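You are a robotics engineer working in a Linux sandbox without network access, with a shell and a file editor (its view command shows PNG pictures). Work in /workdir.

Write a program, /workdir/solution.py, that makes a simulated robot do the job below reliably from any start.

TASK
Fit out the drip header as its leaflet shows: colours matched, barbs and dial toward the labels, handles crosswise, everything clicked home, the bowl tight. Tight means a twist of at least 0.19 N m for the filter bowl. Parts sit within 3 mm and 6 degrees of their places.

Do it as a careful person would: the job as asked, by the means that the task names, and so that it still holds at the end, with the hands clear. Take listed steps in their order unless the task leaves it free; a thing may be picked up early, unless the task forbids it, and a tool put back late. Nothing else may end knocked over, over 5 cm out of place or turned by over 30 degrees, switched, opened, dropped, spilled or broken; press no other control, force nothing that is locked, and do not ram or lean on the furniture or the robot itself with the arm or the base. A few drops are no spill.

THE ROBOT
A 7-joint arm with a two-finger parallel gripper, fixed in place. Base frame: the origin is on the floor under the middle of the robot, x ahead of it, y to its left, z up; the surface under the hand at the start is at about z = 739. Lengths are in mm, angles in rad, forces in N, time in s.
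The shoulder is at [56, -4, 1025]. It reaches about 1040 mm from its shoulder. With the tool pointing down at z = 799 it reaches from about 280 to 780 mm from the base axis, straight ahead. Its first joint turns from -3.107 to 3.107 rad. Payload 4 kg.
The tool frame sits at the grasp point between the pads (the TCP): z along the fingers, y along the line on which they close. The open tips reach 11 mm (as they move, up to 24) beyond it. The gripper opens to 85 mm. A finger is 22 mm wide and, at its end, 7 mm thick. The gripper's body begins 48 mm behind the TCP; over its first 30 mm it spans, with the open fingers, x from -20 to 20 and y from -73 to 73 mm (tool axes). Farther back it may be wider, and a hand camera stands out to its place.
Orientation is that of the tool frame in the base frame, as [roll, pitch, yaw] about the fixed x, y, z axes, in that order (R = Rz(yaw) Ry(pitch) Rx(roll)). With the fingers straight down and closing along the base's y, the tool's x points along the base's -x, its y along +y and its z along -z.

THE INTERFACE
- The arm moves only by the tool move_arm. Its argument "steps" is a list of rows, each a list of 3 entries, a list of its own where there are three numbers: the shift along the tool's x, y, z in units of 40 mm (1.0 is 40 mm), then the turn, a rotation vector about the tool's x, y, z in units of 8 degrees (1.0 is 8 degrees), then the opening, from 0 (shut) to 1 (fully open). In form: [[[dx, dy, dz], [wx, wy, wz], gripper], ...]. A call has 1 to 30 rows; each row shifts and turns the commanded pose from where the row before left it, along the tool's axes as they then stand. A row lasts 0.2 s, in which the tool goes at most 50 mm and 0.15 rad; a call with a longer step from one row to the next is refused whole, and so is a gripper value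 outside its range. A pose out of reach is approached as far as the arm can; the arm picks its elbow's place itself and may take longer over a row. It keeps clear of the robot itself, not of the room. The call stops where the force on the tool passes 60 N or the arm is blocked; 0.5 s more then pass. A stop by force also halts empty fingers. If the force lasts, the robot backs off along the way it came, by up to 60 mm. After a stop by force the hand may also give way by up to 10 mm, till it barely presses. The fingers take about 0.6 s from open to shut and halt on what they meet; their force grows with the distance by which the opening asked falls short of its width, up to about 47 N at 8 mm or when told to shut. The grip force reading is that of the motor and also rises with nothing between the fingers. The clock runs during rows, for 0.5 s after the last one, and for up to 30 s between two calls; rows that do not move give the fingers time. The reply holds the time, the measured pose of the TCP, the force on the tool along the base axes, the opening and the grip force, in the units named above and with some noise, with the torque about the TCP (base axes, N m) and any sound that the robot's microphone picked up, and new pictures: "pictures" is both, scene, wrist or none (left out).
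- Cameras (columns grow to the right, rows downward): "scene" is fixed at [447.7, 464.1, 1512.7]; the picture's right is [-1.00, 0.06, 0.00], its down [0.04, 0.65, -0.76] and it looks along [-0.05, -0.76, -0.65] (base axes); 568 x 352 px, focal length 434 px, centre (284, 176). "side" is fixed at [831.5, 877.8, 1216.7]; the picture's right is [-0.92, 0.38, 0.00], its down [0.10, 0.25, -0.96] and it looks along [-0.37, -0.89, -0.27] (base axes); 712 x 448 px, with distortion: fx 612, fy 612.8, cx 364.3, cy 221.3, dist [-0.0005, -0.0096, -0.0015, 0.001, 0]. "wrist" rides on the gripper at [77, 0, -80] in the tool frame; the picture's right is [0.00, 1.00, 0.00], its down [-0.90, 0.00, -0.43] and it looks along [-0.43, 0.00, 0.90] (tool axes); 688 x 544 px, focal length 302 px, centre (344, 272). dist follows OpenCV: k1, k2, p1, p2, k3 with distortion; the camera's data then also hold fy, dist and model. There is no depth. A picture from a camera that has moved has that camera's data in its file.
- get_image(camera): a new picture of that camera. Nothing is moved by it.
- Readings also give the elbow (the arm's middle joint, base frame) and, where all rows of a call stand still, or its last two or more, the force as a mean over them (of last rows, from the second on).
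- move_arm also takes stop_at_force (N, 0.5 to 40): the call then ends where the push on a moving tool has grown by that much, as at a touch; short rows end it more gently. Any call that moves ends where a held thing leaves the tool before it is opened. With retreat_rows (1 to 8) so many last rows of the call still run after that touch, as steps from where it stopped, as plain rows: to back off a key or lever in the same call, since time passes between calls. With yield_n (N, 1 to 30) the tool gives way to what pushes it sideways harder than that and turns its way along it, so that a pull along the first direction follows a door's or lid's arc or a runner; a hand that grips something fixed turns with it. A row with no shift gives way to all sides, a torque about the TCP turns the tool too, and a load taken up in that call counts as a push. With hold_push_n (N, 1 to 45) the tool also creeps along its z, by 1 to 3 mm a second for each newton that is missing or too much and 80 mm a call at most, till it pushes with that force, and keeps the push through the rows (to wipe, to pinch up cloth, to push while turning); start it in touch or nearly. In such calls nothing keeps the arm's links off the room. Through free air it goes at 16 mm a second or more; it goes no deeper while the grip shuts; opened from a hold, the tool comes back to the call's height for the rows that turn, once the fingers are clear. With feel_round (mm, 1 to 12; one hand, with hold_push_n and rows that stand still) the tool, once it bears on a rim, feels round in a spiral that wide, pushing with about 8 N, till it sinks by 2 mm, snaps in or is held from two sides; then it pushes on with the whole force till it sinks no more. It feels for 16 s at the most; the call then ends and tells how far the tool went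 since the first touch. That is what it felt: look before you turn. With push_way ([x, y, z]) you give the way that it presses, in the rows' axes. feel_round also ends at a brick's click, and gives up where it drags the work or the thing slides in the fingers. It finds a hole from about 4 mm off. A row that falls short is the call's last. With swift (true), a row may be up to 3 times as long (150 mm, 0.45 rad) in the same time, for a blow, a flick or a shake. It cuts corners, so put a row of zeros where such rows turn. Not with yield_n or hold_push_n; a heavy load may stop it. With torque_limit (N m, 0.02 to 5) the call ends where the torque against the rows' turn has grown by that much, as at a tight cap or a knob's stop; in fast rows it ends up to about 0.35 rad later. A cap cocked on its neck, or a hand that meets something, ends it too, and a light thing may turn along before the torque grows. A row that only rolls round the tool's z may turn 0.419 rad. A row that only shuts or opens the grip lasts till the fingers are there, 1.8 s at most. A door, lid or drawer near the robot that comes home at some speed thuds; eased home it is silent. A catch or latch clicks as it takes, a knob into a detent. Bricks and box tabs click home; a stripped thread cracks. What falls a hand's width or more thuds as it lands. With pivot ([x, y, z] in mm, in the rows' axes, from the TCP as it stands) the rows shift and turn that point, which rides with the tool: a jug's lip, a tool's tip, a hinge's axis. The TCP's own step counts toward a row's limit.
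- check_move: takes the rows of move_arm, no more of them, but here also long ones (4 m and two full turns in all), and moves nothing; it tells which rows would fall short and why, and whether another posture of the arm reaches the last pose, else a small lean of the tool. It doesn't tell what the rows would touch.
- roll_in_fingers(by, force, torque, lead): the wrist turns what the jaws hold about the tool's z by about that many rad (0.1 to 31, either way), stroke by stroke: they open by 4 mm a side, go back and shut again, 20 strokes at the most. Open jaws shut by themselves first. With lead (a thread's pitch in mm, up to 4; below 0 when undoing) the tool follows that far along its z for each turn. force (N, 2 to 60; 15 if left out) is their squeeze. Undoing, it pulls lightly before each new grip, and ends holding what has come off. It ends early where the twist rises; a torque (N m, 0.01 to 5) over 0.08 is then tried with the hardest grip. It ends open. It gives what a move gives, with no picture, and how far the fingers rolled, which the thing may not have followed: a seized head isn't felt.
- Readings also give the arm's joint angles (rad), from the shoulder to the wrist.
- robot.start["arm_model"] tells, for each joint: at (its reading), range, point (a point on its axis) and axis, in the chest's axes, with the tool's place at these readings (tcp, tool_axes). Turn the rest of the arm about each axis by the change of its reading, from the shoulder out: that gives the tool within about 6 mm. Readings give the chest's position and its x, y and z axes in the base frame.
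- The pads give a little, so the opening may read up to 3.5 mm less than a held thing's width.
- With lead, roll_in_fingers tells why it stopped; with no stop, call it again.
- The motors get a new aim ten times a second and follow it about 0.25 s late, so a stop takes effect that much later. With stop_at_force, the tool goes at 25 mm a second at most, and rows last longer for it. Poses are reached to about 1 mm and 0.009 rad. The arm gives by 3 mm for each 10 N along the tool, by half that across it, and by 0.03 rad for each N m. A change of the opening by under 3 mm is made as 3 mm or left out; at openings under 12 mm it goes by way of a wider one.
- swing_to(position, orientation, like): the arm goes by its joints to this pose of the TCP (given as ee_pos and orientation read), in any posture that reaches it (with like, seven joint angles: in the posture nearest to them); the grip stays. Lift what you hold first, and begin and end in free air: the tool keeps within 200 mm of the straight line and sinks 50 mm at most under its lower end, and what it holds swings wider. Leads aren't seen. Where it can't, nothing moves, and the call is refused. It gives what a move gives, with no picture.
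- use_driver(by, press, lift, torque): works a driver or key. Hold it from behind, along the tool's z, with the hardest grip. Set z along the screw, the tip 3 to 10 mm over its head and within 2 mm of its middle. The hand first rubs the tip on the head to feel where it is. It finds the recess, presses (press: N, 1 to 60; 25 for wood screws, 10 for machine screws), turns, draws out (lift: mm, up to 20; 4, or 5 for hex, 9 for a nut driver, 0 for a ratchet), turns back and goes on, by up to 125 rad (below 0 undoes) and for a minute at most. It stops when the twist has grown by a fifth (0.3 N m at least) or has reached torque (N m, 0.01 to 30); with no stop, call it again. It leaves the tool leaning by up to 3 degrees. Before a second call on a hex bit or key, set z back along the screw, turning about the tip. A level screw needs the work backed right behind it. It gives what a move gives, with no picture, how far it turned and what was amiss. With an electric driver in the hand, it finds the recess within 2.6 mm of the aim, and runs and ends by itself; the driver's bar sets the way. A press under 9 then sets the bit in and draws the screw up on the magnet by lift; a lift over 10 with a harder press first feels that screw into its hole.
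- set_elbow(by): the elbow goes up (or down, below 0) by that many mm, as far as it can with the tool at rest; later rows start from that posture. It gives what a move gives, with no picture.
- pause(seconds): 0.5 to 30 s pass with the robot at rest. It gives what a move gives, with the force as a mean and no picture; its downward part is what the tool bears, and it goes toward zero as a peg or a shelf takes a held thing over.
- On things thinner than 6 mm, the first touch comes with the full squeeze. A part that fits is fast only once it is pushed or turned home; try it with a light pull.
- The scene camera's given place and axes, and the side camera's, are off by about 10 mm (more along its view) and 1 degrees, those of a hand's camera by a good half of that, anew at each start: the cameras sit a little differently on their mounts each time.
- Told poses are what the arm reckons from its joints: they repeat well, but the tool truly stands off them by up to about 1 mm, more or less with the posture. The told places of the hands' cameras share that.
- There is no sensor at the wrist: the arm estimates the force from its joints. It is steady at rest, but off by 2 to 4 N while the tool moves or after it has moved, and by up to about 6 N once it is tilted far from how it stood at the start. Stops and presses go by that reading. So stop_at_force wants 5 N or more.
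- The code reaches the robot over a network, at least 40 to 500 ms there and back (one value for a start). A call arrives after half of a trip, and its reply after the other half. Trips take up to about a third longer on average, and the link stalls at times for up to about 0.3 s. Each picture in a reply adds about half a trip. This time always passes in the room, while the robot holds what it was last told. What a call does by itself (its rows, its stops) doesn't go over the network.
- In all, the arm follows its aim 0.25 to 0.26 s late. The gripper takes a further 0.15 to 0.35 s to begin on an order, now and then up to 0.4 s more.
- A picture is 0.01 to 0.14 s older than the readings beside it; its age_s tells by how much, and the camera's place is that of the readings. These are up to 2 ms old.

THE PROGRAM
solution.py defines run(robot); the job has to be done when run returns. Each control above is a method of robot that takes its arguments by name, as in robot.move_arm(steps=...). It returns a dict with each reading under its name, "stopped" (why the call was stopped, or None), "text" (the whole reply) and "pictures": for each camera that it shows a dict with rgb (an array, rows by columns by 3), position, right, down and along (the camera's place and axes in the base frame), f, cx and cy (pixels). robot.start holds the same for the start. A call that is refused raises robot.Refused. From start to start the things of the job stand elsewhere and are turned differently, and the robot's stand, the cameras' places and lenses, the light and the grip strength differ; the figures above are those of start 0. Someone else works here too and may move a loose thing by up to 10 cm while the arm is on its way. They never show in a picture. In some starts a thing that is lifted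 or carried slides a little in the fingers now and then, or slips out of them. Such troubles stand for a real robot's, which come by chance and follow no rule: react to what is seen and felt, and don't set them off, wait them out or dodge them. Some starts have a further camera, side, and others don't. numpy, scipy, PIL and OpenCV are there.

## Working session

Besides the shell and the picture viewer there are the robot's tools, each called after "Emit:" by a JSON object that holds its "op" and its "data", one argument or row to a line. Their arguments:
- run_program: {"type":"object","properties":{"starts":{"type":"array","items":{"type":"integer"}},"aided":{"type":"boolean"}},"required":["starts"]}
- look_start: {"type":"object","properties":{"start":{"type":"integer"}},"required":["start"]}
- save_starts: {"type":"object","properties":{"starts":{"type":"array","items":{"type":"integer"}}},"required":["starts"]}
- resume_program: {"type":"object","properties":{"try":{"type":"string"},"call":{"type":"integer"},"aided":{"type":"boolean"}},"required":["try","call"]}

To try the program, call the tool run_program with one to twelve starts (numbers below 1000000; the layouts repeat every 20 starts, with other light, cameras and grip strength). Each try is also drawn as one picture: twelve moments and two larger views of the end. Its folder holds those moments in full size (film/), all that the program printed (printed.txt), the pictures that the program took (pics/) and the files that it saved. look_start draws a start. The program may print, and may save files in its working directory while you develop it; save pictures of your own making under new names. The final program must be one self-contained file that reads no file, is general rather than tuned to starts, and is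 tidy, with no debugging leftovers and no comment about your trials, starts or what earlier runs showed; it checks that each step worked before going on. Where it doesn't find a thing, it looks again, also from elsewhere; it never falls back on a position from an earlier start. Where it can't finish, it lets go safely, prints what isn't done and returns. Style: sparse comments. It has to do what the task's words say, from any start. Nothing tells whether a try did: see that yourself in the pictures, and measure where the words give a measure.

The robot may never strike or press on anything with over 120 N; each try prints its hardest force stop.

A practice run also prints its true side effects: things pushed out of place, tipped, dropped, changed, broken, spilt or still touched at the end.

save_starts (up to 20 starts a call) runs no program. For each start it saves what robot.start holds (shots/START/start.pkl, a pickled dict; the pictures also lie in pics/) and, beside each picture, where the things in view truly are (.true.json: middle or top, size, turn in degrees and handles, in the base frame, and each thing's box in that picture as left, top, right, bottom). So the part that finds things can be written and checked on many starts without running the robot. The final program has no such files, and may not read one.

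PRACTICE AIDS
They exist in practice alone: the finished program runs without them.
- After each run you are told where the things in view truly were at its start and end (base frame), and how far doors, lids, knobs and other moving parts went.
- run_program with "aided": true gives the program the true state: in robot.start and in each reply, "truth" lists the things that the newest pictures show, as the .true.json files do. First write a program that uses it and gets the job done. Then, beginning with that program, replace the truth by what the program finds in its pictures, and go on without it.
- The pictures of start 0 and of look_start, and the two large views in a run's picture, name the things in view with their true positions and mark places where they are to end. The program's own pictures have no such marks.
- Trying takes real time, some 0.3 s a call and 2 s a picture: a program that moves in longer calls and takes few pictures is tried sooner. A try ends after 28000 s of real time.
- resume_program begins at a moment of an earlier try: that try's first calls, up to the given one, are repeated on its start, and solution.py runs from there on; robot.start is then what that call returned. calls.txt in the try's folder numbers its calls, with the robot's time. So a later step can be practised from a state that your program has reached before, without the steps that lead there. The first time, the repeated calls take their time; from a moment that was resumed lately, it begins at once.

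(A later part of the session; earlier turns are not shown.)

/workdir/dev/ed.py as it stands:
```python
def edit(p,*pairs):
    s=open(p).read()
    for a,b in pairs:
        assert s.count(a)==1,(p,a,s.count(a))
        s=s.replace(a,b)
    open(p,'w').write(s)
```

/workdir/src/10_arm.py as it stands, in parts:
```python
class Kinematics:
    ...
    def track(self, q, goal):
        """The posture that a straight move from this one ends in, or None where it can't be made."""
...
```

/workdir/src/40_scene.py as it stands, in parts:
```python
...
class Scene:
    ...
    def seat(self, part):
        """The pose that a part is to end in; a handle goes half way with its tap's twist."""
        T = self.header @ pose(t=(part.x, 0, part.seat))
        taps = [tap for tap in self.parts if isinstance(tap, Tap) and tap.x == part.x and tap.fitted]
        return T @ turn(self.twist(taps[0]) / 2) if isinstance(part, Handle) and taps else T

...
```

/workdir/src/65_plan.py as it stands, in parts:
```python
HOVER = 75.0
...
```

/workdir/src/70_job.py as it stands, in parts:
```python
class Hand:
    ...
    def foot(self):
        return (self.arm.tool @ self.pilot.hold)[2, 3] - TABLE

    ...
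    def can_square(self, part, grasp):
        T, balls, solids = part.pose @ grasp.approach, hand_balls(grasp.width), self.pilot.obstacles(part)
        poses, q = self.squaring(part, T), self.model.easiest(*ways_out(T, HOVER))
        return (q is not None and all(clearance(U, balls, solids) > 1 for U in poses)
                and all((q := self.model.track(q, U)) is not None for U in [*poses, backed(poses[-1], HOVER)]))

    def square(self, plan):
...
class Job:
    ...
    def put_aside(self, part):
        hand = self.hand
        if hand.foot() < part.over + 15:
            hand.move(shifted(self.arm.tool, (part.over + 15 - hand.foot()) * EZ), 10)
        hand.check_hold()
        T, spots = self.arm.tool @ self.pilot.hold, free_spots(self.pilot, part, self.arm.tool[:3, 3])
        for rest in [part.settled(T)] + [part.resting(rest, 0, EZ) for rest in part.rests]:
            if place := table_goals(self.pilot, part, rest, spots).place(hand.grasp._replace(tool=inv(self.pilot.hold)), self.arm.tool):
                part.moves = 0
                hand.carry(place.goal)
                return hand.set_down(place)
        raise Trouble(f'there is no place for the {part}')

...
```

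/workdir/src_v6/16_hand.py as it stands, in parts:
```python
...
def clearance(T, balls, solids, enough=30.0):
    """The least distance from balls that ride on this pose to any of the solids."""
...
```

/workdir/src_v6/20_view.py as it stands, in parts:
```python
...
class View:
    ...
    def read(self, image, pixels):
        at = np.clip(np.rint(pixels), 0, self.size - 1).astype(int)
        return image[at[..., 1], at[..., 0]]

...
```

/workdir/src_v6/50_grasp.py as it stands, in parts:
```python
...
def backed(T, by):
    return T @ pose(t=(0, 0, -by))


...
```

```bash
cd /workdir && cat > /tmp/e6.py <<'EOF'
exec(open('/workdir/dev/ed.py').read())
edit('/workdir/src/70_job.py',
('''        hand = self.hand
        if hand.foot() < part.over + 15:
''','''        hand, off = self.hand, self.arm.tool @ self.pilot.hold - self.scene.seat(part)
        if np.hypot(*off[:2, 3]) < 30 and hand.foot() < part.over + 15:
'''),
('''        return (q is not None and all(clearance(U, balls, solids) > 1 for U in poses)
                and all((q := self.model.track(q, U)) is not None for U in [*poses, backed(poses[-1], HOVER)]))
''','''        return (q is not None and all(clearance(U, balls, solids) > 1 for U in poses)
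                and all((q := self.model.track(q, U)) is not None for U in [*poses, backed(poses[-1], HOVER)]))
'''))
EOF
python3 /tmp/e6.py; export OMP_NUM_THREADS=1; (timeout 500 python3 dev/sim.py -t 21 22 23 > /tmp/a.txt 2>&1 &); timeout 500 python3 dev/sim.py -t 27 28 29; sleep 20; cat /tmp/a.txt; python3 dev/build.py dev/h_log.py dev/h_run.py
```

```text
== 27 t1242 cpu98 pics167 ok {'the red handle does not go in': 1, 'not picked': 1, 'update': 2, 'STUDY': 3, 'pressed': 10, 'SLID': 7, 'HIGH red tap': 1} ['MOVED red cartridge', 'MOVED blue cartridge', 'MOVED blue handle', 'SLID red handle']
== 28 t1156 cpu89 pics156 ok {'the arm stopped: the held thing left the tool': 1, 'pressed': 10, 'HIGH red tap': 1, 'STUDY': 1} ['DROPPED disc pack']
== 29 t1516 cpu132 pics208 ok {'yellow handle s16.6 8/8': 1, 'it has slipped out of the fingers': 2, 'update': 1, 'STUDY': 4, 'pressed': 10, 'SLID': 3, 'not picked': 1, 'HIGH gauge': 1} ['MOVED green handle', 'SLID green handle', 'DROPPED yellow handle', 'DROPPED blue handle', 'SLID blue handle']
== 21 t1120 cpu80 pics148 ok {'update': 1, 'STUDY': 1, 'pressed': 10, 'SLID': 2} ['MOVED red tap', 'SLID red tap']
== 22 t1166 cpu98 pics157 ok {'pressed': 10, 'not picked': 1, 'STUDY': 1} ['MOVED gauge']
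== 23 t1148 cpu86 pics156 ok {'pressed': 10, 'update': 1, 'STUDY': 1, 'SLID': 1} ['MOVED blue handle', 'SLID blue handle']
```

```bash
cd /workdir; ls runs | tail -3; grep -c "def low_way\|def edge_away\|class Spy" solution.py; python3 -c "import ast;ast.parse(open('solution.py').read())" && wc -l solution.py
```

```text
026_start94
026_start95
026_start96
3
2439 solution.py
```

Emit:
{"op": "run_program", "data": {
  "starts": [97,98,99,100,101,102,103,104,105,106,107,108],
  "aided": false
}}

```text
start 97: the program ran to its end; ended at 1279 s after 578 calls; force stops 0; side effects: none; picture: runs/027_start97/film.png
truly, at the start (base frame, mm): filter disc pack middle [685.0, 432.0, 771.0], turned -36.0 degrees; red flow cartridge middle [517.0, -126.0, 755.0], turned -141.0 degrees; green flow cartridge middle [566.0, -351.0, 755.0], turned -133.0 degrees; yellow flow cartridge middle [823.0, -130.0, 755.0], turned 124.0 degrees; blue flow cartridge middle [639.0, -367.0, 755.0], turned 3.0 degrees; filter spine middle [509.0, 472.0, 791.0], turned -87.0 degrees; filter bowl middle [323.0, 337.0, 766.0], turned 100.0 degrees; pressure gauge middle [399.0, 229.0, 750.0], turned 67.0 degrees; red line tap middle [254.0, -130.0, 753.0], turned 158.0 degrees; red tap handle middle [570.0, -143.0, 747.0], turned 62.0 degrees; green line tap middle [325.0, -301.0, 753.0], turned 116.0 degrees; green tap handle middle [420.0, -75.0, 747.0], turned 93.0 degrees; yellow line tap middle [581.0, 85.0, 753.0], turned 157.0 degrees; yellow tap handle middle [625.0, -15.0, 747.0], turned -107.0 degrees; blue line tap middle [765.0, -273.0, 753.0], turned -134.0 degrees; blue tap handle middle [528.0, -297.0, 747.0], turned 17.0 degrees
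truly, at the end (base frame, mm): filter disc pack middle [685.0, 432.0, 771.0], turned -36.0 degrees; red flow cartridge middle [514.0, 118.0, 813.0], turned -122.0 degrees; green flow cartridge middle [514.0, 54.0, 813.0], turned -140.0 degrees; yellow flow cartridge middle [718.0, -56.0, 746.0], turned -123.0 degrees; blue flow cartridge middle [514.0, -74.0, 813.0], turned 0.0 degrees; filter spine middle [509.0, 472.0, 791.0], turned -87.0 degrees; filter bowl middle [323.0, 337.0, 766.0], turned 100.0 degrees; pressure gauge middle [399.0, 229.0, 750.0], turned 67.0 degrees; red line tap middle [254.0, -130.0, 753.0], turned 158.0 degrees; red tap handle middle [635.0, -74.0, 747.0], turned 56.0 degrees; green line tap middle [325.0, -301.0, 753.0], turned 116.0 degrees; green tap handle middle [420.0, -75.0, 747.0], turned 93.0 degrees; yellow line tap middle [581.0, 85.0, 753.0], turned 157.0 degrees; yellow tap handle middle [625.0, -15.0, 747.0], turned -107.0 degrees; blue line tap middle [765.0, -273.0, 753.0], turned -134.0 degrees; blue tap handle middle [528.0, -297.0, 747.0], turned 17.0 degrees
yellow cartridge: the arm stopped on its way: stopped in row 9: the held thing left the tool; the commanded pose is now the measured one
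Not fitted: yellow cartridge, red tap, green tap, yellow tap, blue tap, red handle, green handle, yellow handle, blue handle, gauge, spine, disc pack, bowl

start 98: the program ran to its end; ended at 1344 s after 786 calls; force stops 0; side effects: none; picture: runs/027_start98/film.png
truly, at the start (base frame, mm): filter disc pack middle [676.0, 444.0, 771.0], turned 168.0 degrees; red flow cartridge middle [523.0, -126.0, 755.0], turned 3.0 degrees; green flow cartridge middle [386.0, 102.0, 755.0], turned -109.0 degrees; yellow flow cartridge middle [707.0, -249.0, 755.0], turned 4.0 degrees; blue flow cartridge middle [710.0, -104.0, 755.0], turned 29.0 degrees; filter spine middle [348.0, 519.0, 791.0], turned -102.0 degrees; filter bowl middle [517.0, 456.0, 766.0], turned -175.0 degrees; pressure gauge middle [359.0, 214.0, 750.0], turned -136.0 degrees; red line tap middle [315.0, -10.0, 753.0], turned 143.0 degrees; red tap handle middle [626.0, -221.0, 747.0], turned -103.0 degrees; green line tap middle [345.0, -298.0, 753.0], turned 44.0 degrees; green tap handle middle [611.0, -49.0, 747.0], turned 158.0 degrees; yellow line tap middle [586.0, 69.0, 753.0], turned 104.0 degrees; yellow tap handle middle [361.0, -117.0, 747.0], turned -26.0 degrees; blue line tap middle [542.0, -203.0, 753.0], turned 88.0 degrees; blue tap handle middle [615.0, -287.0, 747.0], turned -127.0 degrees
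truly, at the end (base frame, mm): filter disc pack middle [513.0, 351.0, 841.0], turned -171.0 degrees; red flow cartridge middle [514.0, 218.0, 813.0], turned -3.0 degrees; green flow cartridge middle [514.0, 154.0, 813.0], turned -107.0 degrees; yellow flow cartridge middle [513.0, 90.0, 813.0], turned 1.0 degrees; blue flow cartridge middle [514.0, 26.0, 813.0], turned 28.0 degrees; filter spine middle [513.0, 350.0, 843.0], turned -99.0 degrees; filter bowl middle [513.0, 350.0, 851.0], turned -27.0 degrees; pressure gauge middle [513.0, 282.0, 832.0], turned -90.0 degrees; red line tap middle [503.0, 218.0, 828.0], turned -88.0 degrees; red tap handle middle [513.0, 218.0, 858.0], turned -89.0 degrees; green line tap middle [503.0, 154.0, 828.0], turned -92.0 degrees; green tap handle middle [513.0, 154.0, 858.0], turned 91.0 degrees; yellow line tap middle [503.0, 90.0, 828.0], turned -89.0 degrees; yellow tap handle middle [513.0, 90.0, 858.0], turned -90.0 degrees; blue line tap middle [502.0, 26.0, 828.0], turned -90.0 degrees; blue tap handle middle [513.0, 26.0, 858.0], turned -89.0 degrees
The drip header is fitted out.

start 99: the program ran to its end; ended at 1391 s after 825 calls; force stops 0; side effects: none; picture: runs/027_start99/film.png
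truly, at the start (base frame, mm): filter disc pack middle [603.0, 47.0, 771.0], turned 168.0 degrees; red flow cartridge middle [567.0, -29.0, 755.0], turned 100.0 degrees; green flow cartridge middle [748.0, -152.0, 755.0], turned 156.0 degrees; yellow flow cartridge middle [354.0, -226.0, 755.0], turned 139.0 degrees; blue flow cartridge middle [527.0, -236.0, 755.0], turned -19.0 degrees; filter spine middle [564.0, 393.0, 791.0], turned -79.0 degrees; filter bowl middle [352.0, 355.0, 766.0], turned -153.0 degrees; pressure gauge middle [469.0, 387.0, 750.0], turned 77.0 degrees; red line tap middle [573.0, -448.0, 753.0], turned 15.0 degrees; red tap handle middle [271.0, -87.0, 747.0], turned -81.0 degrees; green line tap middle [463.0, -435.0, 753.0], turned 38.0 degrees; green tap handle middle [542.0, -135.0, 747.0], turned 139.0 degrees; yellow line tap middle [637.0, -98.0, 753.0], turned -48.0 degrees; yellow tap handle middle [689.0, -329.0, 747.0], turned 71.0 degrees; blue line tap middle [598.0, -287.0, 753.0], turned -40.0 degrees; blue tap handle middle [393.0, -55.0, 747.0], turned -55.0 degrees
truly, at the end (base frame, mm): filter disc pack middle [513.0, 249.0, 841.0], turned -160.0 degrees; red flow cartridge middle [514.0, 118.0, 813.0], turned 103.0 degrees; green flow cartridge middle [514.0, 54.0, 813.0], turned 158.0 degrees; yellow flow cartridge middle [513.0, -10.0, 813.0], turned 142.0 degrees; blue flow cartridge middle [513.0, -74.0, 813.0], turned -23.0 degrees; filter spine middle [513.0, 250.0, 843.0], turned -64.0 degrees; filter bowl middle [513.0, 250.0, 851.0], turned 119.0 degrees; pressure gauge middle [513.0, 182.0, 832.0], turned -90.0 degrees; red line tap middle [502.0, 118.0, 828.0], turned -90.0 degrees; red tap handle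 middle [513.0, 118.0, 858.0], turned -90.0 degrees; green line tap middle [503.0, 54.0, 828.0], turned -89.0 degrees; green tap handle middle [513.0, 54.0, 858.0], turned 90.0 degrees; yellow line tap middle [503.0, -10.0, 828.0], turned -90.0 degrees; yellow tap handle middle [513.0, -10.0, 858.0], turned 90.0 degrees; blue line tap middle [503.0, -74.0, 828.0], turned -88.0 degrees; blue tap handle middle [513.0, -74.0, 858.0], turned -88.0 degrees
The drip header is fitted out.

start 100: the program ran to its end; ended at 1604 s after 785 calls; force stops 0; side effects: none; picture: runs/027_start100/film.png
truly, at the start (base frame, mm): filter disc pack middle [336.0, -152.0, 771.0], turned -140.0 degrees; red flow cartridge middle [237.0, -597.0, 755.0], turned 155.0 degrees; green flow cartridge middle [241.0, -787.0, 755.0], turned 57.0 degrees; yellow flow cartridge middle [282.0, -332.0, 755.0], turned -163.0 degrees; blue flow cartridge middle [405.0, -573.0, 755.0], turned -20.0 degrees; filter spine middle [717.0, 3.0, 791.0], turned -135.0 degrees; filter bowl middle [632.0, -289.0, 766.0], turned 62.0 degrees; pressure gauge middle [369.0, -170.0, 773.0], turned -34.0 degrees; red line tap middle [294.0, -254.0, 753.0], turned 168.0 degrees; red tap handle middle [210.0, -639.0, 747.0], turned -101.0 degrees; green line tap middle [26.0, -664.0, 753.0], turned -163.0 degrees; green tap handle middle [494.0, -480.0, 747.0], turned 39.0 degrees; yellow line tap middle [280.0, -679.0, 753.0], turned -49.0 degrees; yellow tap handle middle [345.0, -543.0, 747.0], turned 140.0 degrees; blue line tap middle [129.0, -375.0, 753.0], turned 146.0 degrees; blue tap handle middle [378.0, -617.0, 747.0], turned -102.0 degrees
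truly, at the end (base frame, mm): filter disc pack middle [576.0, -222.0, 841.0], turned -121.0 degrees; red flow cartridge middle [482.0, -315.0, 813.0], turned 152.0 degrees; green flow cartridge middle [437.0, -360.0, 813.0], turned 83.0 degrees; yellow flow cartridge middle [392.0, -405.0, 813.0], turned -161.0 degrees; blue flow cartridge middle [346.0, -451.0, 813.0], turned -19.0 degrees; filter spine middle [575.0, -221.0, 843.0], turned -135.0 degrees; filter bowl middle [575.0, -221.0, 851.0], turned -120.0 degrees; pressure gauge middle [527.0, -269.0, 832.0], turned -135.0 degrees; red line tap middle [474.0, -307.0, 828.0], turned -137.0 degrees; red tap handle middle [482.0, -314.0, 858.0], turned -136.0 degrees; green line tap middle [429.0, -352.0, 828.0], turned -134.0 degrees; green tap handle middle [436.0, -360.0, 858.0], turned 46.0 degrees; yellow line tap middle [384.0, -397.0, 828.0], turned -136.0 degrees; yellow tap handle middle [391.0, -405.0, 858.0], turned -135.0 degrees; blue line tap middle [339.0, -443.0, 828.0], turned -135.0 degrees; blue tap handle middle [346.0, -450.0, 858.0], turned -135.0 degrees
The drip header is fitted out.

start 101: the program ran to its end; ended at 1410 s after 753 calls; force stops 0; side effects: none; picture: runs/027_start101/film.png
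truly, at the start (base frame, mm): filter disc pack middle [600.0, 23.0, 771.0], turned 22.0 degrees; red flow cartridge middle [625.0, -240.0, 755.0], turned 67.0 degrees; green flow cartridge middle [401.0, -20.0, 755.0], turned -31.0 degrees; yellow flow cartridge middle [539.0, -379.0, 755.0], turned -82.0 degrees; blue flow cartridge middle [610.0, -284.0, 755.0], turned 95.0 degrees; filter spine middle [512.0, 348.0, 791.0], turned -95.0 degrees; filter bowl middle [611.0, 292.0, 766.0], turned 94.0 degrees; pressure gauge middle [400.0, 424.0, 750.0], turned 84.0 degrees; red line tap middle [596.0, -340.0, 753.0], turned 91.0 degrees; red tap handle middle [562.0, -569.0, 747.0], turned 148.0 degrees; green line tap middle [627.0, -427.0, 753.0], turned -90.0 degrees; green tap handle middle [373.0, -304.0, 747.0], turned 152.0 degrees; yellow line tap middle [613.0, -113.0, 753.0], turned 70.0 degrees; yellow tap handle middle [757.0, -293.0, 747.0], turned 148.0 degrees; blue line tap middle [245.0, -366.0, 753.0], turned -66.0 degrees; blue tap handle middle [521.0, -431.0, 747.0], turned -155.0 degrees
truly, at the end (base frame, mm): filter disc pack middle [512.0, 150.0, 841.0], turned 55.0 degrees; red flow cartridge middle [514.0, 18.0, 813.0], turned 64.0 degrees; green flow cartridge middle [514.0, -46.0, 813.0], turned -28.0 degrees; yellow flow cartridge middle [513.0, -110.0, 813.0], turned -81.0 degrees; blue flow cartridge middle [513.0, -174.0, 813.0], turned 94.0 degrees; filter spine middle [513.0, 150.0, 843.0], turned -91.0 degrees; filter bowl middle [513.0, 150.0, 851.0], turned -72.0 degrees; pressure gauge middle [513.0, 82.0, 832.0], turned -90.0 degrees; red line tap middle [503.0, 18.0, 828.0], turned -90.0 degrees; red tap handle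 middle [513.0, 18.0, 858.0], turned 91.0 degrees; green line tap middle [502.0, -46.0, 828.0], turned -90.0 degrees; green tap handle middle [513.0, -46.0, 858.0], turned 90.0 degrees; yellow line tap middle [503.0, -110.0, 828.0], turned -89.0 degrees; yellow tap handle middle [513.0, -110.0, 858.0], turned 91.0 degrees; blue line tap middle [503.0, -174.0, 828.0], turned -90.0 degrees; blue tap handle middle [513.0, -174.0, 858.0], turned -90.0 degrees
The drip header is fitted out.

start 102: the program ran to its end; ended at 1433 s after 820 calls; force stops 0; side effects: none; picture: runs/027_start102/film.png
truly, at the start (base frame, mm): filter disc pack middle [543.0, -429.0, 771.0], turned 165.0 degrees; red flow cartridge middle [271.0, -573.0, 755.0], turned -103.0 degrees; green flow cartridge middle [-22.0, -499.0, 755.0], turned 104.0 degrees; yellow flow cartridge middle [129.0, -454.0, 755.0], turned 161.0 degrees; blue flow cartridge middle [251.0, -418.0, 755.0], turned -68.0 degrees; filter spine middle [613.0, -12.0, 791.0], turned -106.0 degrees; filter bowl middle [656.0, -205.0, 766.0], turned 160.0 degrees; pressure gauge middle [806.0, -280.0, 750.0], turned -51.0 degrees; red line tap middle [208.0, -783.0, 753.0], turned 43.0 degrees; red tap handle middle [51.0, -439.0, 747.0], turned 119.0 degrees; green line tap middle [26.0, -708.0, 753.0], turned -19.0 degrees; green tap handle middle [140.0, -398.0, 747.0], turned -49.0 degrees; yellow line tap middle [382.0, -756.0, 753.0], turned -127.0 degrees; yellow tap handle middle [201.0, -389.0, 747.0], turned -147.0 degrees; blue line tap middle [203.0, -669.0, 753.0], turned -79.0 degrees; blue tap handle middle [280.0, -252.0, 747.0], turned -128.0 degrees
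truly, at the end (base frame, mm): filter disc pack middle [540.0, -257.0, 841.0], turned -170.0 degrees; red flow cartridge middle [447.0, -350.0, 813.0], turned -104.0 degrees; green flow cartridge middle [402.0, -396.0, 813.0], turned 105.0 degrees; yellow flow cartridge middle [356.0, -441.0, 813.0], turned 163.0 degrees; blue flow cartridge middle [311.0, -486.0, 813.0], turned -65.0 degrees; filter spine middle [540.0, -256.0, 843.0], turned -121.0 degrees; filter bowl middle [540.0, -256.0, 851.0], turned 91.0 degrees; pressure gauge middle [492.0, -305.0, 832.0], turned -135.0 degrees; red line tap middle [439.0, -342.0, 828.0], turned -135.0 degrees; red tap handle middle [446.0, -350.0, 858.0], turned 45.0 degrees; green line tap middle [394.0, -388.0, 828.0], turned -135.0 degrees; green tap handle middle [401.0, -395.0, 858.0], turned -135.0 degrees; yellow line tap middle [348.0, -433.0, 828.0], turned -135.0 degrees; yellow tap handle middle [356.0, -440.0, 858.0], turned -135.0 degrees; blue line tap middle [303.0, -478.0, 828.0], turned -133.0 degrees; blue tap handle middle [311.0, -486.0, 858.0], turned -133.0 degrees
yellow tap: it has turned in the fingers
The drip header is fitted out.

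start 103: the program ran to its end; ended at 1423 s after 808 calls; force stops 0; side effects: none; picture: runs/027_start103/film.png
truly, at the start (base frame, mm): filter disc pack middle [553.0, -456.0, 771.0], turned -97.0 degrees; red flow cartridge middle [315.0, -415.0, 755.0], turned 120.0 degrees; green flow cartridge middle [441.0, -565.0, 755.0], turned 64.0 degrees; yellow flow cartridge middle [337.0, -679.0, 755.0], turned 52.0 degrees; blue flow cartridge middle [285.0, -670.0, 755.0], turned -21.0 degrees; filter spine middle [648.0, -82.0, 791.0], turned -110.0 degrees; filter bowl middle [419.0, -185.0, 766.0], turned 73.0 degrees; pressure gauge middle [782.0, -32.0, 750.0], turned 124.0 degrees; red line tap middle [365.0, -630.0, 753.0], turned -118.0 degrees; red tap handle middle [25.0, -721.0, 747.0], turned -103.0 degrees; green line tap middle [309.0, -737.0, 753.0], turned 130.0 degrees; green tap handle middle [242.0, -712.0, 747.0], turned 145.0 degrees; yellow line tap middle [88.0, -430.0, 753.0], turned -159.0 degrees; yellow tap handle middle [358.0, -834.0, 747.0], turned -150.0 degrees; blue line tap middle [488.0, -517.0, 753.0], turned 176.0 degrees; blue tap handle middle [162.0, -480.0, 747.0], turned 170.0 degrees
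truly, at the end (base frame, mm): filter disc pack middle [575.0, -291.0, 841.0], turned -76.0 degrees; red flow cartridge middle [482.0, -386.0, 813.0], turned 123.0 degrees; green flow cartridge middle [437.0, -431.0, 813.0], turned 64.0 degrees; yellow flow cartridge middle [391.0, -476.0, 813.0], turned 53.0 degrees; blue flow cartridge middle [346.0, -522.0, 813.0], turned -20.0 degrees; filter spine middle [575.0, -292.0, 843.0], turned -109.0 degrees; filter bowl middle [575.0, -292.0, 851.0], turned -81.0 degrees; pressure gauge middle [527.0, -340.0, 832.0], turned -135.0 degrees; red line tap middle [474.0, -378.0, 828.0], turned -135.0 degrees; red tap handle middle [482.0, -385.0, 858.0], turned -134.0 degrees; green line tap middle [429.0, -423.0, 828.0], turned -135.0 degrees; green tap handle middle [436.0, -430.0, 858.0], turned -135.0 degrees; yellow line tap middle [384.0, -468.0, 828.0], turned -136.0 degrees; yellow tap handle middle [391.0, -476.0, 858.0], turned -134.0 degrees; blue line tap middle [339.0, -514.0, 828.0], turned -136.0 degrees; blue tap handle middle [346.0, -521.0, 858.0], turned -136.0 degrees
The drip header is fitted out.

start 104: the program ran to its end; ended at 1431 s after 788 calls; force stops 0; side effects: none; picture: runs/027_start104/film.png
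truly, at the start (base frame, mm): filter disc pack middle [361.0, 71.0, 771.0], turned -177.0 degrees; red flow cartridge middle [518.0, -486.0, 755.0], turned -177.0 degrees; green flow cartridge middle [595.0, -46.0, 755.0], turned -21.0 degrees; yellow flow cartridge middle [476.0, -536.0, 755.0], turned 80.0 degrees; blue flow cartridge middle [530.0, -269.0, 755.0], turned 112.0 degrees; filter spine middle [561.0, 287.0, 791.0], turned -60.0 degrees; filter bowl middle [555.0, 458.0, 766.0], turned 73.0 degrees; pressure gauge middle [403.0, 191.0, 750.0], turned -30.0 degrees; red line tap middle [630.0, -157.0, 753.0], turned 84.0 degrees; red tap handle middle [741.0, -178.0, 747.0], turned 23.0 degrees; green line tap middle [295.0, -226.0, 753.0], turned -165.0 degrees; green tap handle middle [300.0, -88.0, 747.0], turned 81.0 degrees; yellow line tap middle [702.0, -404.0, 753.0], turned 142.0 degrees; yellow tap handle middle [373.0, -46.0, 747.0], turned 20.0 degrees; blue line tap middle [291.0, -352.0, 753.0], turned 168.0 degrees; blue tap handle middle [388.0, -295.0, 747.0], turned -96.0 degrees
truly, at the end (base frame, mm): filter disc pack middle [512.0, 150.0, 841.0], turned -155.0 degrees; red flow cartridge middle [514.0, 18.0, 813.0], turned -175.0 degrees; green flow cartridge middle [513.0, -46.0, 813.0], turned -21.0 degrees; yellow flow cartridge middle [514.0, -110.0, 813.0], turned 83.0 degrees; filter spine middle [513.0, 150.0, 843.0], turned -61.0 degrees; filter bowl middle [513.0, 150.0, 851.0], turned -145.0 degrees; pressure gauge middle [513.0, 82.0, 832.0], turned -90.0 degrees; red line tap middle [503.0, 18.0, 828.0], turned -92.0 degrees; red tap handle middle [513.0, 18.0, 858.0], turned 90.0 degrees; green line tap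 middle [503.0, -46.0, 828.0], turned -90.0 degrees; green tap handle middle [513.0, -46.0, 858.0], turned 91.0 degrees; yellow line tap middle [502.0, -110.0, 828.0], turned -90.0 degrees; yellow tap handle middle [513.0, -110.0, 858.0], turned 90.0 degrees; blue line tap middle [503.0, -174.0, 828.0], turned -89.0 degrees; blue tap handle middle [513.0, -174.0, 858.0], turned -89.0 degrees; filter parts holder middle [582.0, 250.0, 749.0], turned -60.0 degrees
The drip header is fitted out.

start 105: the program ran to its end; ended at 1351 s after 792 calls; force stops 0; side effects: none; picture: runs/027_start105/film.png
truly, at the start (base frame, mm): filter disc pack middle [775.0, -174.0, 771.0], turned 132.0 degrees; red flow cartridge middle [308.0, -485.0, 755.0], turned 103.0 degrees; green flow cartridge middle [153.0, -649.0, 755.0], turned -151.0 degrees; yellow flow cartridge middle [85.0, -509.0, 755.0], turned -113.0 degrees; blue flow cartridge middle [211.0, -242.0, 755.0], turned 64.0 degrees; filter spine middle [739.0, -102.0, 791.0], turned -133.0 degrees; filter bowl middle [632.0, -313.0, 766.0], turned 105.0 degrees; pressure gauge middle [503.0, -56.0, 750.0], turned -61.0 degrees; red line tap middle [423.0, -470.0, 757.0], turned -57.0 degrees; red tap handle middle [301.0, -630.0, 747.0], turned -1.0 degrees; green line tap middle [417.0, -651.0, 753.0], turned -107.0 degrees; green tap handle middle [213.0, -617.0, 747.0], turned -97.0 degrees; yellow line tap middle [256.0, -330.0, 753.0], turned 47.0 degrees; yellow tap handle middle [337.0, -799.0, 747.0], turned -29.0 degrees; blue line tap middle [361.0, -555.0, 753.0], turned -107.0 degrees; blue tap handle middle [161.0, -359.0, 747.0], turned -158.0 degrees
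truly, at the end (base frame, mm): filter disc pack middle [576.0, -221.0, 841.0], turned 160.0 degrees; green flow cartridge middle [437.0, -360.0, 813.0], turned -143.0 degrees; yellow flow cartridge middle [392.0, -405.0, 813.0], turned -113.0 degrees; blue flow cartridge middle [346.0, -451.0, 813.0], turned 67.0 degrees; filter spine middle [575.0, -221.0, 843.0], turned -131.0 degrees; filter bowl middle [575.0, -221.0, 851.0], turned -147.0 degrees; pressure gauge middle [527.0, -269.0, 832.0], turned -135.0 degrees; red line tap middle [474.0, -307.0, 828.0], turned -134.0 degrees; red tap handle middle [482.0, -314.0, 858.0], turned 45.0 degrees; green line tap middle [429.0, -352.0, 828.0], turned -135.0 degrees; green tap handle middle [436.0, -360.0, 858.0], turned -135.0 degrees; yellow line tap middle [384.0, -398.0, 828.0], turned -134.0 degrees; yellow tap handle middle [391.0, -405.0, 858.0], turned 46.0 degrees; blue line tap middle [338.0, -443.0, 828.0], turned -134.0 degrees; blue tap handle middle [346.0, -450.0, 858.0], turned -134.0 degrees; filter parts holder middle [712.0, -131.0, 749.0], turned -133.0 degrees
The drip header is fitted out.

start 106: the program ran to its end; ended at 1384 s after 789 calls; force stops 0; side effects: none; picture: runs/027_start106/film.png
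truly, at the start (base frame, mm): filter disc pack middle [289.0, 307.0, 771.0], turned 59.0 degrees; red flow cartridge middle [680.0, -309.0, 755.0], turned 98.0 degrees; green flow cartridge middle [760.0, -327.0, 755.0], turned 15.0 degrees; yellow flow cartridge middle [477.0, -526.0, 755.0], turned 172.0 degrees; blue flow cartridge middle [589.0, -44.0, 755.0], turned -4.0 degrees; filter spine middle [482.0, 379.0, 791.0], turned -103.0 degrees; filter bowl middle [698.0, 256.0, 766.0], turned -112.0 degrees; pressure gauge middle [537.0, 476.0, 750.0], turned 69.0 degrees; red line tap middle [579.0, -167.0, 757.0], turned 0.0 degrees; red tap handle middle [653.0, -180.0, 747.0], turned -110.0 degrees; green line tap middle [572.0, -286.0, 753.0], turned 155.0 degrees; green tap handle middle [656.0, -19.0, 747.0], turned 159.0 degrees; yellow line tap middle [400.0, -52.0, 758.0], turned -140.0 degrees; yellow tap handle middle [597.0, -92.0, 747.0], turned 94.0 degrees; blue line tap middle [368.0, -458.0, 753.0], turned 46.0 degrees; blue tap handle middle [569.0, -422.0, 747.0], turned -142.0 degrees
truly, at the end (base frame, mm): filter disc pack middle [513.0, 199.0, 841.0], turned 60.0 degrees; red flow cartridge middle [514.0, 68.0, 813.0], turned 97.0 degrees; green flow cartridge middle [513.0, 4.0, 813.0], turned 10.0 degrees; yellow flow cartridge middle [513.0, -60.0, 813.0], turned 160.0 degrees; filter spine middle [513.0, 200.0, 843.0], turned -103.0 degrees; filter bowl middle [513.0, 200.0, 851.0], turned 147.0 degrees; pressure gauge middle [513.0, 132.0, 832.0], turned -91.0 degrees; red line tap middle [503.0, 68.0, 828.0], turned -89.0 degrees; red tap handle middle [513.0, 68.0, 858.0], turned -89.0 degrees; green line tap middle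 [503.0, 4.0, 828.0], turned -91.0 degrees; green tap handle middle [513.0, 4.0, 858.0], turned 90.0 degrees; yellow line tap middle [503.0, -60.0, 828.0], turned -89.0 degrees; yellow tap handle middle [513.0, -60.0, 858.0], turned 91.0 degrees; blue line tap middle [503.0, -124.0, 828.0], turned -90.0 degrees; blue tap handle middle [513.0, -124.0, 858.0], turned -89.0 degrees; filter parts holder middle [473.0, 340.0, 749.0], turned -103.0 degrees
The drip header is fitted out.

start 107: the program ran to its end; ended at 1945 s after 976 calls; force stops 0; side effects: none; picture: runs/027_start107/film.png
truly, at the start (base frame, mm): filter disc pack middle [663.0, -241.0, 771.0], turned -137.0 degrees; red flow cartridge middle [32.0, -495.0, 755.0], turned 90.0 degrees; green flow cartridge middle [394.0, -644.0, 755.0], turned 143.0 degrees; yellow flow cartridge middle [267.0, -800.0, 755.0], turned -176.0 degrees; blue flow cartridge middle [73.0, -405.0, 755.0], turned -29.0 degrees; filter spine middle [705.0, -56.0, 791.0], turned -148.0 degrees; filter bowl middle [513.0, -50.0, 766.0], turned -9.0 degrees; pressure gauge middle [528.0, -396.0, 750.0], turned -45.0 degrees; red line tap middle [425.0, -507.0, 753.0], turned -106.0 degrees; red tap handle middle [293.0, -329.0, 747.0], turned -140.0 degrees; green line tap middle [199.0, -618.0, 753.0], turned -129.0 degrees; green tap handle middle [142.0, -667.0, 747.0], turned 34.0 degrees; yellow line tap middle [279.0, -568.0, 753.0], turned 42.0 degrees; yellow tap handle middle [332.0, -243.0, 747.0], turned 161.0 degrees; blue line tap middle [201.0, -761.0, 753.0], turned 146.0 degrees; blue tap handle middle [379.0, -544.0, 747.0], turned 131.0 degrees
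truly, at the end (base frame, mm): filter disc pack middle [576.0, -221.0, 841.0], turned 112.0 degrees; red flow cartridge middle [482.0, -315.0, 813.0], turned 88.0 degrees; green flow cartridge middle [436.0, -360.0, 813.0], turned 142.0 degrees; yellow flow cartridge middle [391.0, -405.0, 813.0], turned -154.0 degrees; blue flow cartridge middle [346.0, -451.0, 813.0], turned -32.0 degrees; filter spine middle [575.0, -221.0, 843.0], turned -145.0 degrees; filter bowl middle [575.0, -221.0, 851.0], turned 93.0 degrees; pressure gauge middle [527.0, -269.0, 832.0], turned -135.0 degrees; red line tap middle [474.0, -307.0, 828.0], turned -135.0 degrees; red tap handle middle [482.0, -314.0, 858.0], turned -135.0 degrees; green line tap middle [429.0, -352.0, 828.0], turned -136.0 degrees; green tap handle middle [436.0, -360.0, 858.0], turned -135.0 degrees; yellow line tap middle [384.0, -398.0, 828.0], turned -134.0 degrees; yellow tap handle middle [391.0, -405.0, 858.0], turned -135.0 degrees; blue line tap middle [338.0, -443.0, 828.0], turned -133.0 degrees; blue tap handle middle [346.0, -450.0, 858.0], turned 46.0 degrees
red tap: the arm stopped on its way: stopped in row 16: the held thing left the tool; the commanded pose is now the measured one
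green tap: the arm stopped on its way: stopped in row 4: the held thing left the tool; the commanded pose is now the measured one
green handle: it has turned in the fingers
disc pack: the arm stopped on its way: stopped in row 5: the held thing left the tool; the commanded pose is now the measured one
The drip header is fitted out.

start 108: the program ran to its end; ended at 1451 s after 800 calls; force stops 0; side effects: none; picture: runs/027_start108/film.png
truly, at the start (base frame, mm): filter disc pack middle [413.0, -3.0, 771.0], turned 62.0 degrees; red flow cartridge middle [558.0, -408.0, 755.0], turned -111.0 degrees; green flow cartridge middle [385.0, -479.0, 755.0], turned 5.0 degrees; yellow flow cartridge middle [644.0, -233.0, 755.0], turned 180.0 degrees; blue flow cartridge middle [576.0, -461.0, 755.0], turned -96.0 degrees; filter spine middle [385.0, 282.0, 791.0], turned -115.0 degrees; filter bowl middle [667.0, 310.0, 766.0], turned 64.0 degrees; pressure gauge middle [536.0, 284.0, 750.0], turned 105.0 degrees; red line tap middle [647.0, -76.0, 753.0], turned 27.0 degrees; red tap handle middle [549.0, -577.0, 747.0], turned -28.0 degrees; green line tap middle [671.0, -297.0, 753.0], turned -161.0 degrees; green tap handle middle [587.0, -302.0, 747.0], turned -4.0 degrees; yellow line tap middle [363.0, -214.0, 753.0], turned 23.0 degrees; yellow tap handle middle [591.0, -247.0, 747.0], turned 79.0 degrees; blue line tap middle [656.0, -403.0, 753.0], turned 178.0 degrees; blue tap handle middle [388.0, -90.0, 747.0], turned -155.0 degrees
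truly, at the end (base frame, mm): filter disc pack middle [514.0, 100.0, 841.0], turned 67.0 degrees; red flow cartridge middle [513.0, -32.0, 813.0], turned -112.0 degrees; green flow cartridge middle [514.0, -96.0, 813.0], turned 5.0 degrees; yellow flow cartridge middle [514.0, -160.0, 813.0], turned -179.0 degrees; blue flow cartridge middle [514.0, -224.0, 813.0], turned -95.0 degrees; filter spine middle [513.0, 100.0, 843.0], turned -113.0 degrees; filter bowl middle [513.0, 100.0, 851.0], turned -150.0 degrees; pressure gauge middle [513.0, 32.0, 832.0], turned -90.0 degrees; red line tap middle [503.0, -32.0, 828.0], turned -89.0 degrees; red tap handle middle [513.0, -32.0, 858.0], turned -89.0 degrees; green line tap middle [503.0, -96.0, 828.0], turned -91.0 degrees; green tap handle middle [513.0, -96.0, 858.0], turned -90.0 degrees; yellow line tap middle [503.0, -160.0, 828.0], turned -89.0 degrees; yellow tap handle middle [513.0, -160.0, 858.0], turned 91.0 degrees; blue line tap middle [502.0, -224.0, 828.0], turned -90.0 degrees; blue tap handle middle [513.0, -224.0, 858.0], turned -89.0 degrees
The drip header is fitted out.
```

```bash
cd /workdir; awk '/^## yellow cartridge/{f=1} f' runs/027_start97/log.txt | cut -c1-220 | head -90
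```

```text
## yellow cartridge c113 t227 pic21 cpu46
  plan yellow cartridge F3.8 15/15 w14 tcp[-6.2 -3.6 45.4] open32 up1.00 cpu2.5
  hover pic22 moved [ 1.3  0.1 -0. ] apart 1.3 score 0.85  
  down pic23 moved [ 0.2 -0.1 -0. ] apart 0.2 score 0.85  
  picked gap 14.1 edges 272
  way rows 28 low 109/160 turn 31 far 335
  HIGH yellow cartridge
    c126 t248 foot [340.  235.  237.4] F [0. 0. 1.] gap 0.0 heard: thud | stopped in row 9: the held thing left the tool; the commanded pose is now the measured one
  TROUBLE <run_path>.Trouble: the arm stopped on its way: stopped in row 9: the held thing left the tool; the commanded pose is now the measured one @ ['new', 'advance', 'carry_out', 'carry', 'go_near', 'new', 'travel']
  let go 237.6
## blue cartridge c127 t249 pic24 cpu49
  STUDY yellow cartridge pic25-27 t265 cpu1 0.93>0.93 [318. 216.   7.] rv[ 87.  -28.8 -25.9] up-0.01 apart 66 
  plan blue cartridge F1.6 0/0 w14 tcp[ 0.   0.  45.9] open32 up1.00 cpu1.2
  hover pic28 moved [-0.  -0.7 -0. ] apart 0.7 score 0.81  
  down pic29 moved [-0.1  0.1 -0. ] apart 0.2 score 0.75  
  picked gap 14.1 edges 165
  way rows 21 low 29/109 turn 3 far 319
  hold pic31  
    c149 t291 ('stop_at_force', 16) foot [323.8  -0.2  62.8] F [-0. -1. -0.] gap 14.1 stopped in row 13: the force on the tool changed by as much as was asked; the commanded pose now lies on the row's line, as far along 
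  in foot 63.0
    c150 t293 ('hold_push_n', 18) foot [324.   -0.2  59.6] F [-3.  0. 16.] gap 14.1 
    c151 t295 ('hold_push_n', 5) foot [324.1  -0.2  59.4] F [-2.  0.  6.] gap 14.1 
  let go -0.2
  measure pic33 0.92 [323.7   0.2  59.2] rv[-0.  -0.  89.7] 
## blue cartridge c156 t300 pic33 cpu52
    c170 t321 ('hold_push_n', 28) tcp [324.7  -0.1 103.1] F [-3.  1. 27.] gap 13.7 
    c171 t323 ('hold_push_n', 5) tcp [324.7   0.2 103.1] F [-0. -0.  4.] gap 13.7 
    c178 t336 ('stop_at_force', 7) tcp [323.8   0.2 113.8] F [-1. -1.  1.] gap 0.0 stopped in row 15: the force on the tool changed by as much as was asked; the commanded pose now lies on the row's line, as far along as 
    c179 t338 ('hold_push_n', 15) tcp [323.8   0.1 113.6] F [-3. -1. 15.] gap 0.0 
    c180 t340 ('hold_push_n', 5) tcp [323.9   0.2 113.7] F [-2. -1.  4.] gap 0.0 
  pressed foot 58.8 click False
  -> blue cartridge home True fitted True
## yellow cartridge c181 t341 pic33 cpu53
  plan yellow cartridge none up-0.01 cpu2.2
  plan yellow cartridge none up-0.01 cpu2.2
  SWEEP yellow cartridge [25.5 25.5  0. ] tilt 51.6
## yellow cartridge c190 t366 pic33 cpu59
  STUDY yellow cartridge pic34-36 t385 cpu1 0.91>0.92 [318.  216.1   6.8] rv[ 84.5 -31.8 -22. ] up0.01 apart 36 
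  plan yellow cartridge none up0.01 cpu2.2
  plan yellow cartridge none up0.01 cpu2.0
  SWEEP yellow cartridge [25.5 25.5  0. ] tilt 51.6
## yellow cartridge c210 t411 pic36 cpu67
  update pic38 red handle apart 95 up 1.0>1.0 
  STUDY yellow cartridge pic37-39 t432 cpu1 0.91>0.92 [299.5 189.8   6.6] rv[ 30.2 107.5 104.7] up-0.01 apart 68 
  plan yellow cartridge none up-0.01 cpu1.0
  plan yellow cartridge none up-0.01 cpu1.1
  plan yellow cartridge none up-0.01 cpu1.3
  SWEEP yellow cartridge [25.5 25.5  0. ] tilt 51.6
## yellow cartridge c230 t458 pic39 cpu74
  update pic41 yellow cartridge apart 35 up -0.0>-0.0 
  STUDY red handle pic40-42 t479 cpu2 0.86>0.87 [323.9 122.2  -0.8] rv[  0.   -0.  146.3] up1.00 apart 1 
  STUDY yellow cartridge pic43-45 t505 cpu1 0.92>0.92 [299.6 189.8   6.9] rv[ 35.2 106.1 108.1] up0.01 apart 1 
  plan yellow cartridge none up0.01 cpu1.4
  plan yellow cartridge none up0.01 cpu1.3
  plan yellow cartridge none up0.01 cpu1.5
  SWEEP yellow cartridge [31.2 18.   0. ] tilt 51.6
## yellow cartridge c264 t534 pic45 cpu83
  STUDY yellow cartridge pic46-48 t554 cpu1 0.92>0.92 [299.7 189.8   7.2] rv[ 35.3 108.2 107.9] up-0.01 apart 35 
  plan yellow cartridge none up-0.01 cpu1.4
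  plan yellow cartridge none up-0.01 cpu1.4
  plan yellow cartridge none up-0.01 cpu1.3
  SWEEP yellow cartridge [25.5 25.5  0. ] tilt 51.6
## yellow cartridge c283 t581 pic48 cpu91
  STUDY yellow cartridge pic49-51 t601 cpu1 0.92>0.92 [317.8 216.2   6.7] rv[ 87.5 -24.7 -29.7] up0.01 apart 68 
  plan yellow cartridge none up0.01 cpu2.3
  plan yellow cartridge none up0.01 cpu2.2
  plan yellow cartridge none up0.01 cpu2.3
  SWEEP yellow cartridge [25.5 25.5  0. ] tilt 51.6
## yellow cartridge c302 t630 pic51 cpu102
  STUDY yellow cartridge pic52-54 t653 cpu1 0.92>0.92 [317.9 216.    6.7] rv[ 84.9 -31.2 -22.8] up0.01 apart 36 
  plan yellow cartridge none up0.01 cpu1.4
  plan yellow cartridge none up0.01 cpu1.4
  plan yellow cartridge none up0.01 cpu1.4
  SWEEP yellow cartridge [25.5 25.5  0. ] tilt 51.6
## yellow cartridge c321 t679 pic54 cpu109
  STUDY yellow cartridge pic55-57 t698 cpu1 0.93>0.93 [317.8 216.1   6.9] rv[ 86.9 -28.2 -26.5] up-0.00 apart 36 
  plan yellow cartridge none up-0.00 cpu2.3
  plan yellow cartridge none up-0.00 cpu2.2
  plan yellow cartridge none up-0.00 cpu2.3
  SWEEP yellow cartridge [25.5 25.5  0. ] tilt 51.6
## yellow cartridge c340 t727 pic57 cpu119
  STUDY yellow cartridge pic58-60 t749 cpu1 0.90>0.90 [299.5 189.7   7. ] rv[ 24.5 106.8 101.8] up0.00 apart 68 
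  plan yellow cartridge none up0.00 cpu1.3
  plan yellow cartridge none up0.00 cpu1.3
  plan yellow cartridge none up0.00 cpu1.3
  SWEEP yellow cartridge [31.2 18.   0. ] tilt 51.6
## yellow cartridge c360 t775 pic60 cpu126
  STUDY yellow cartridge pic61-63 t795 cpu1 0.92>0.92 [317.9 216.2   6.8] rv[ 87.  -25.4 -28.8] up0.01 apart 66 
  plan yellow cartridge none up0.01 cpu2.3
  plan yellow cartridge none up0.01 cpu2.2
```

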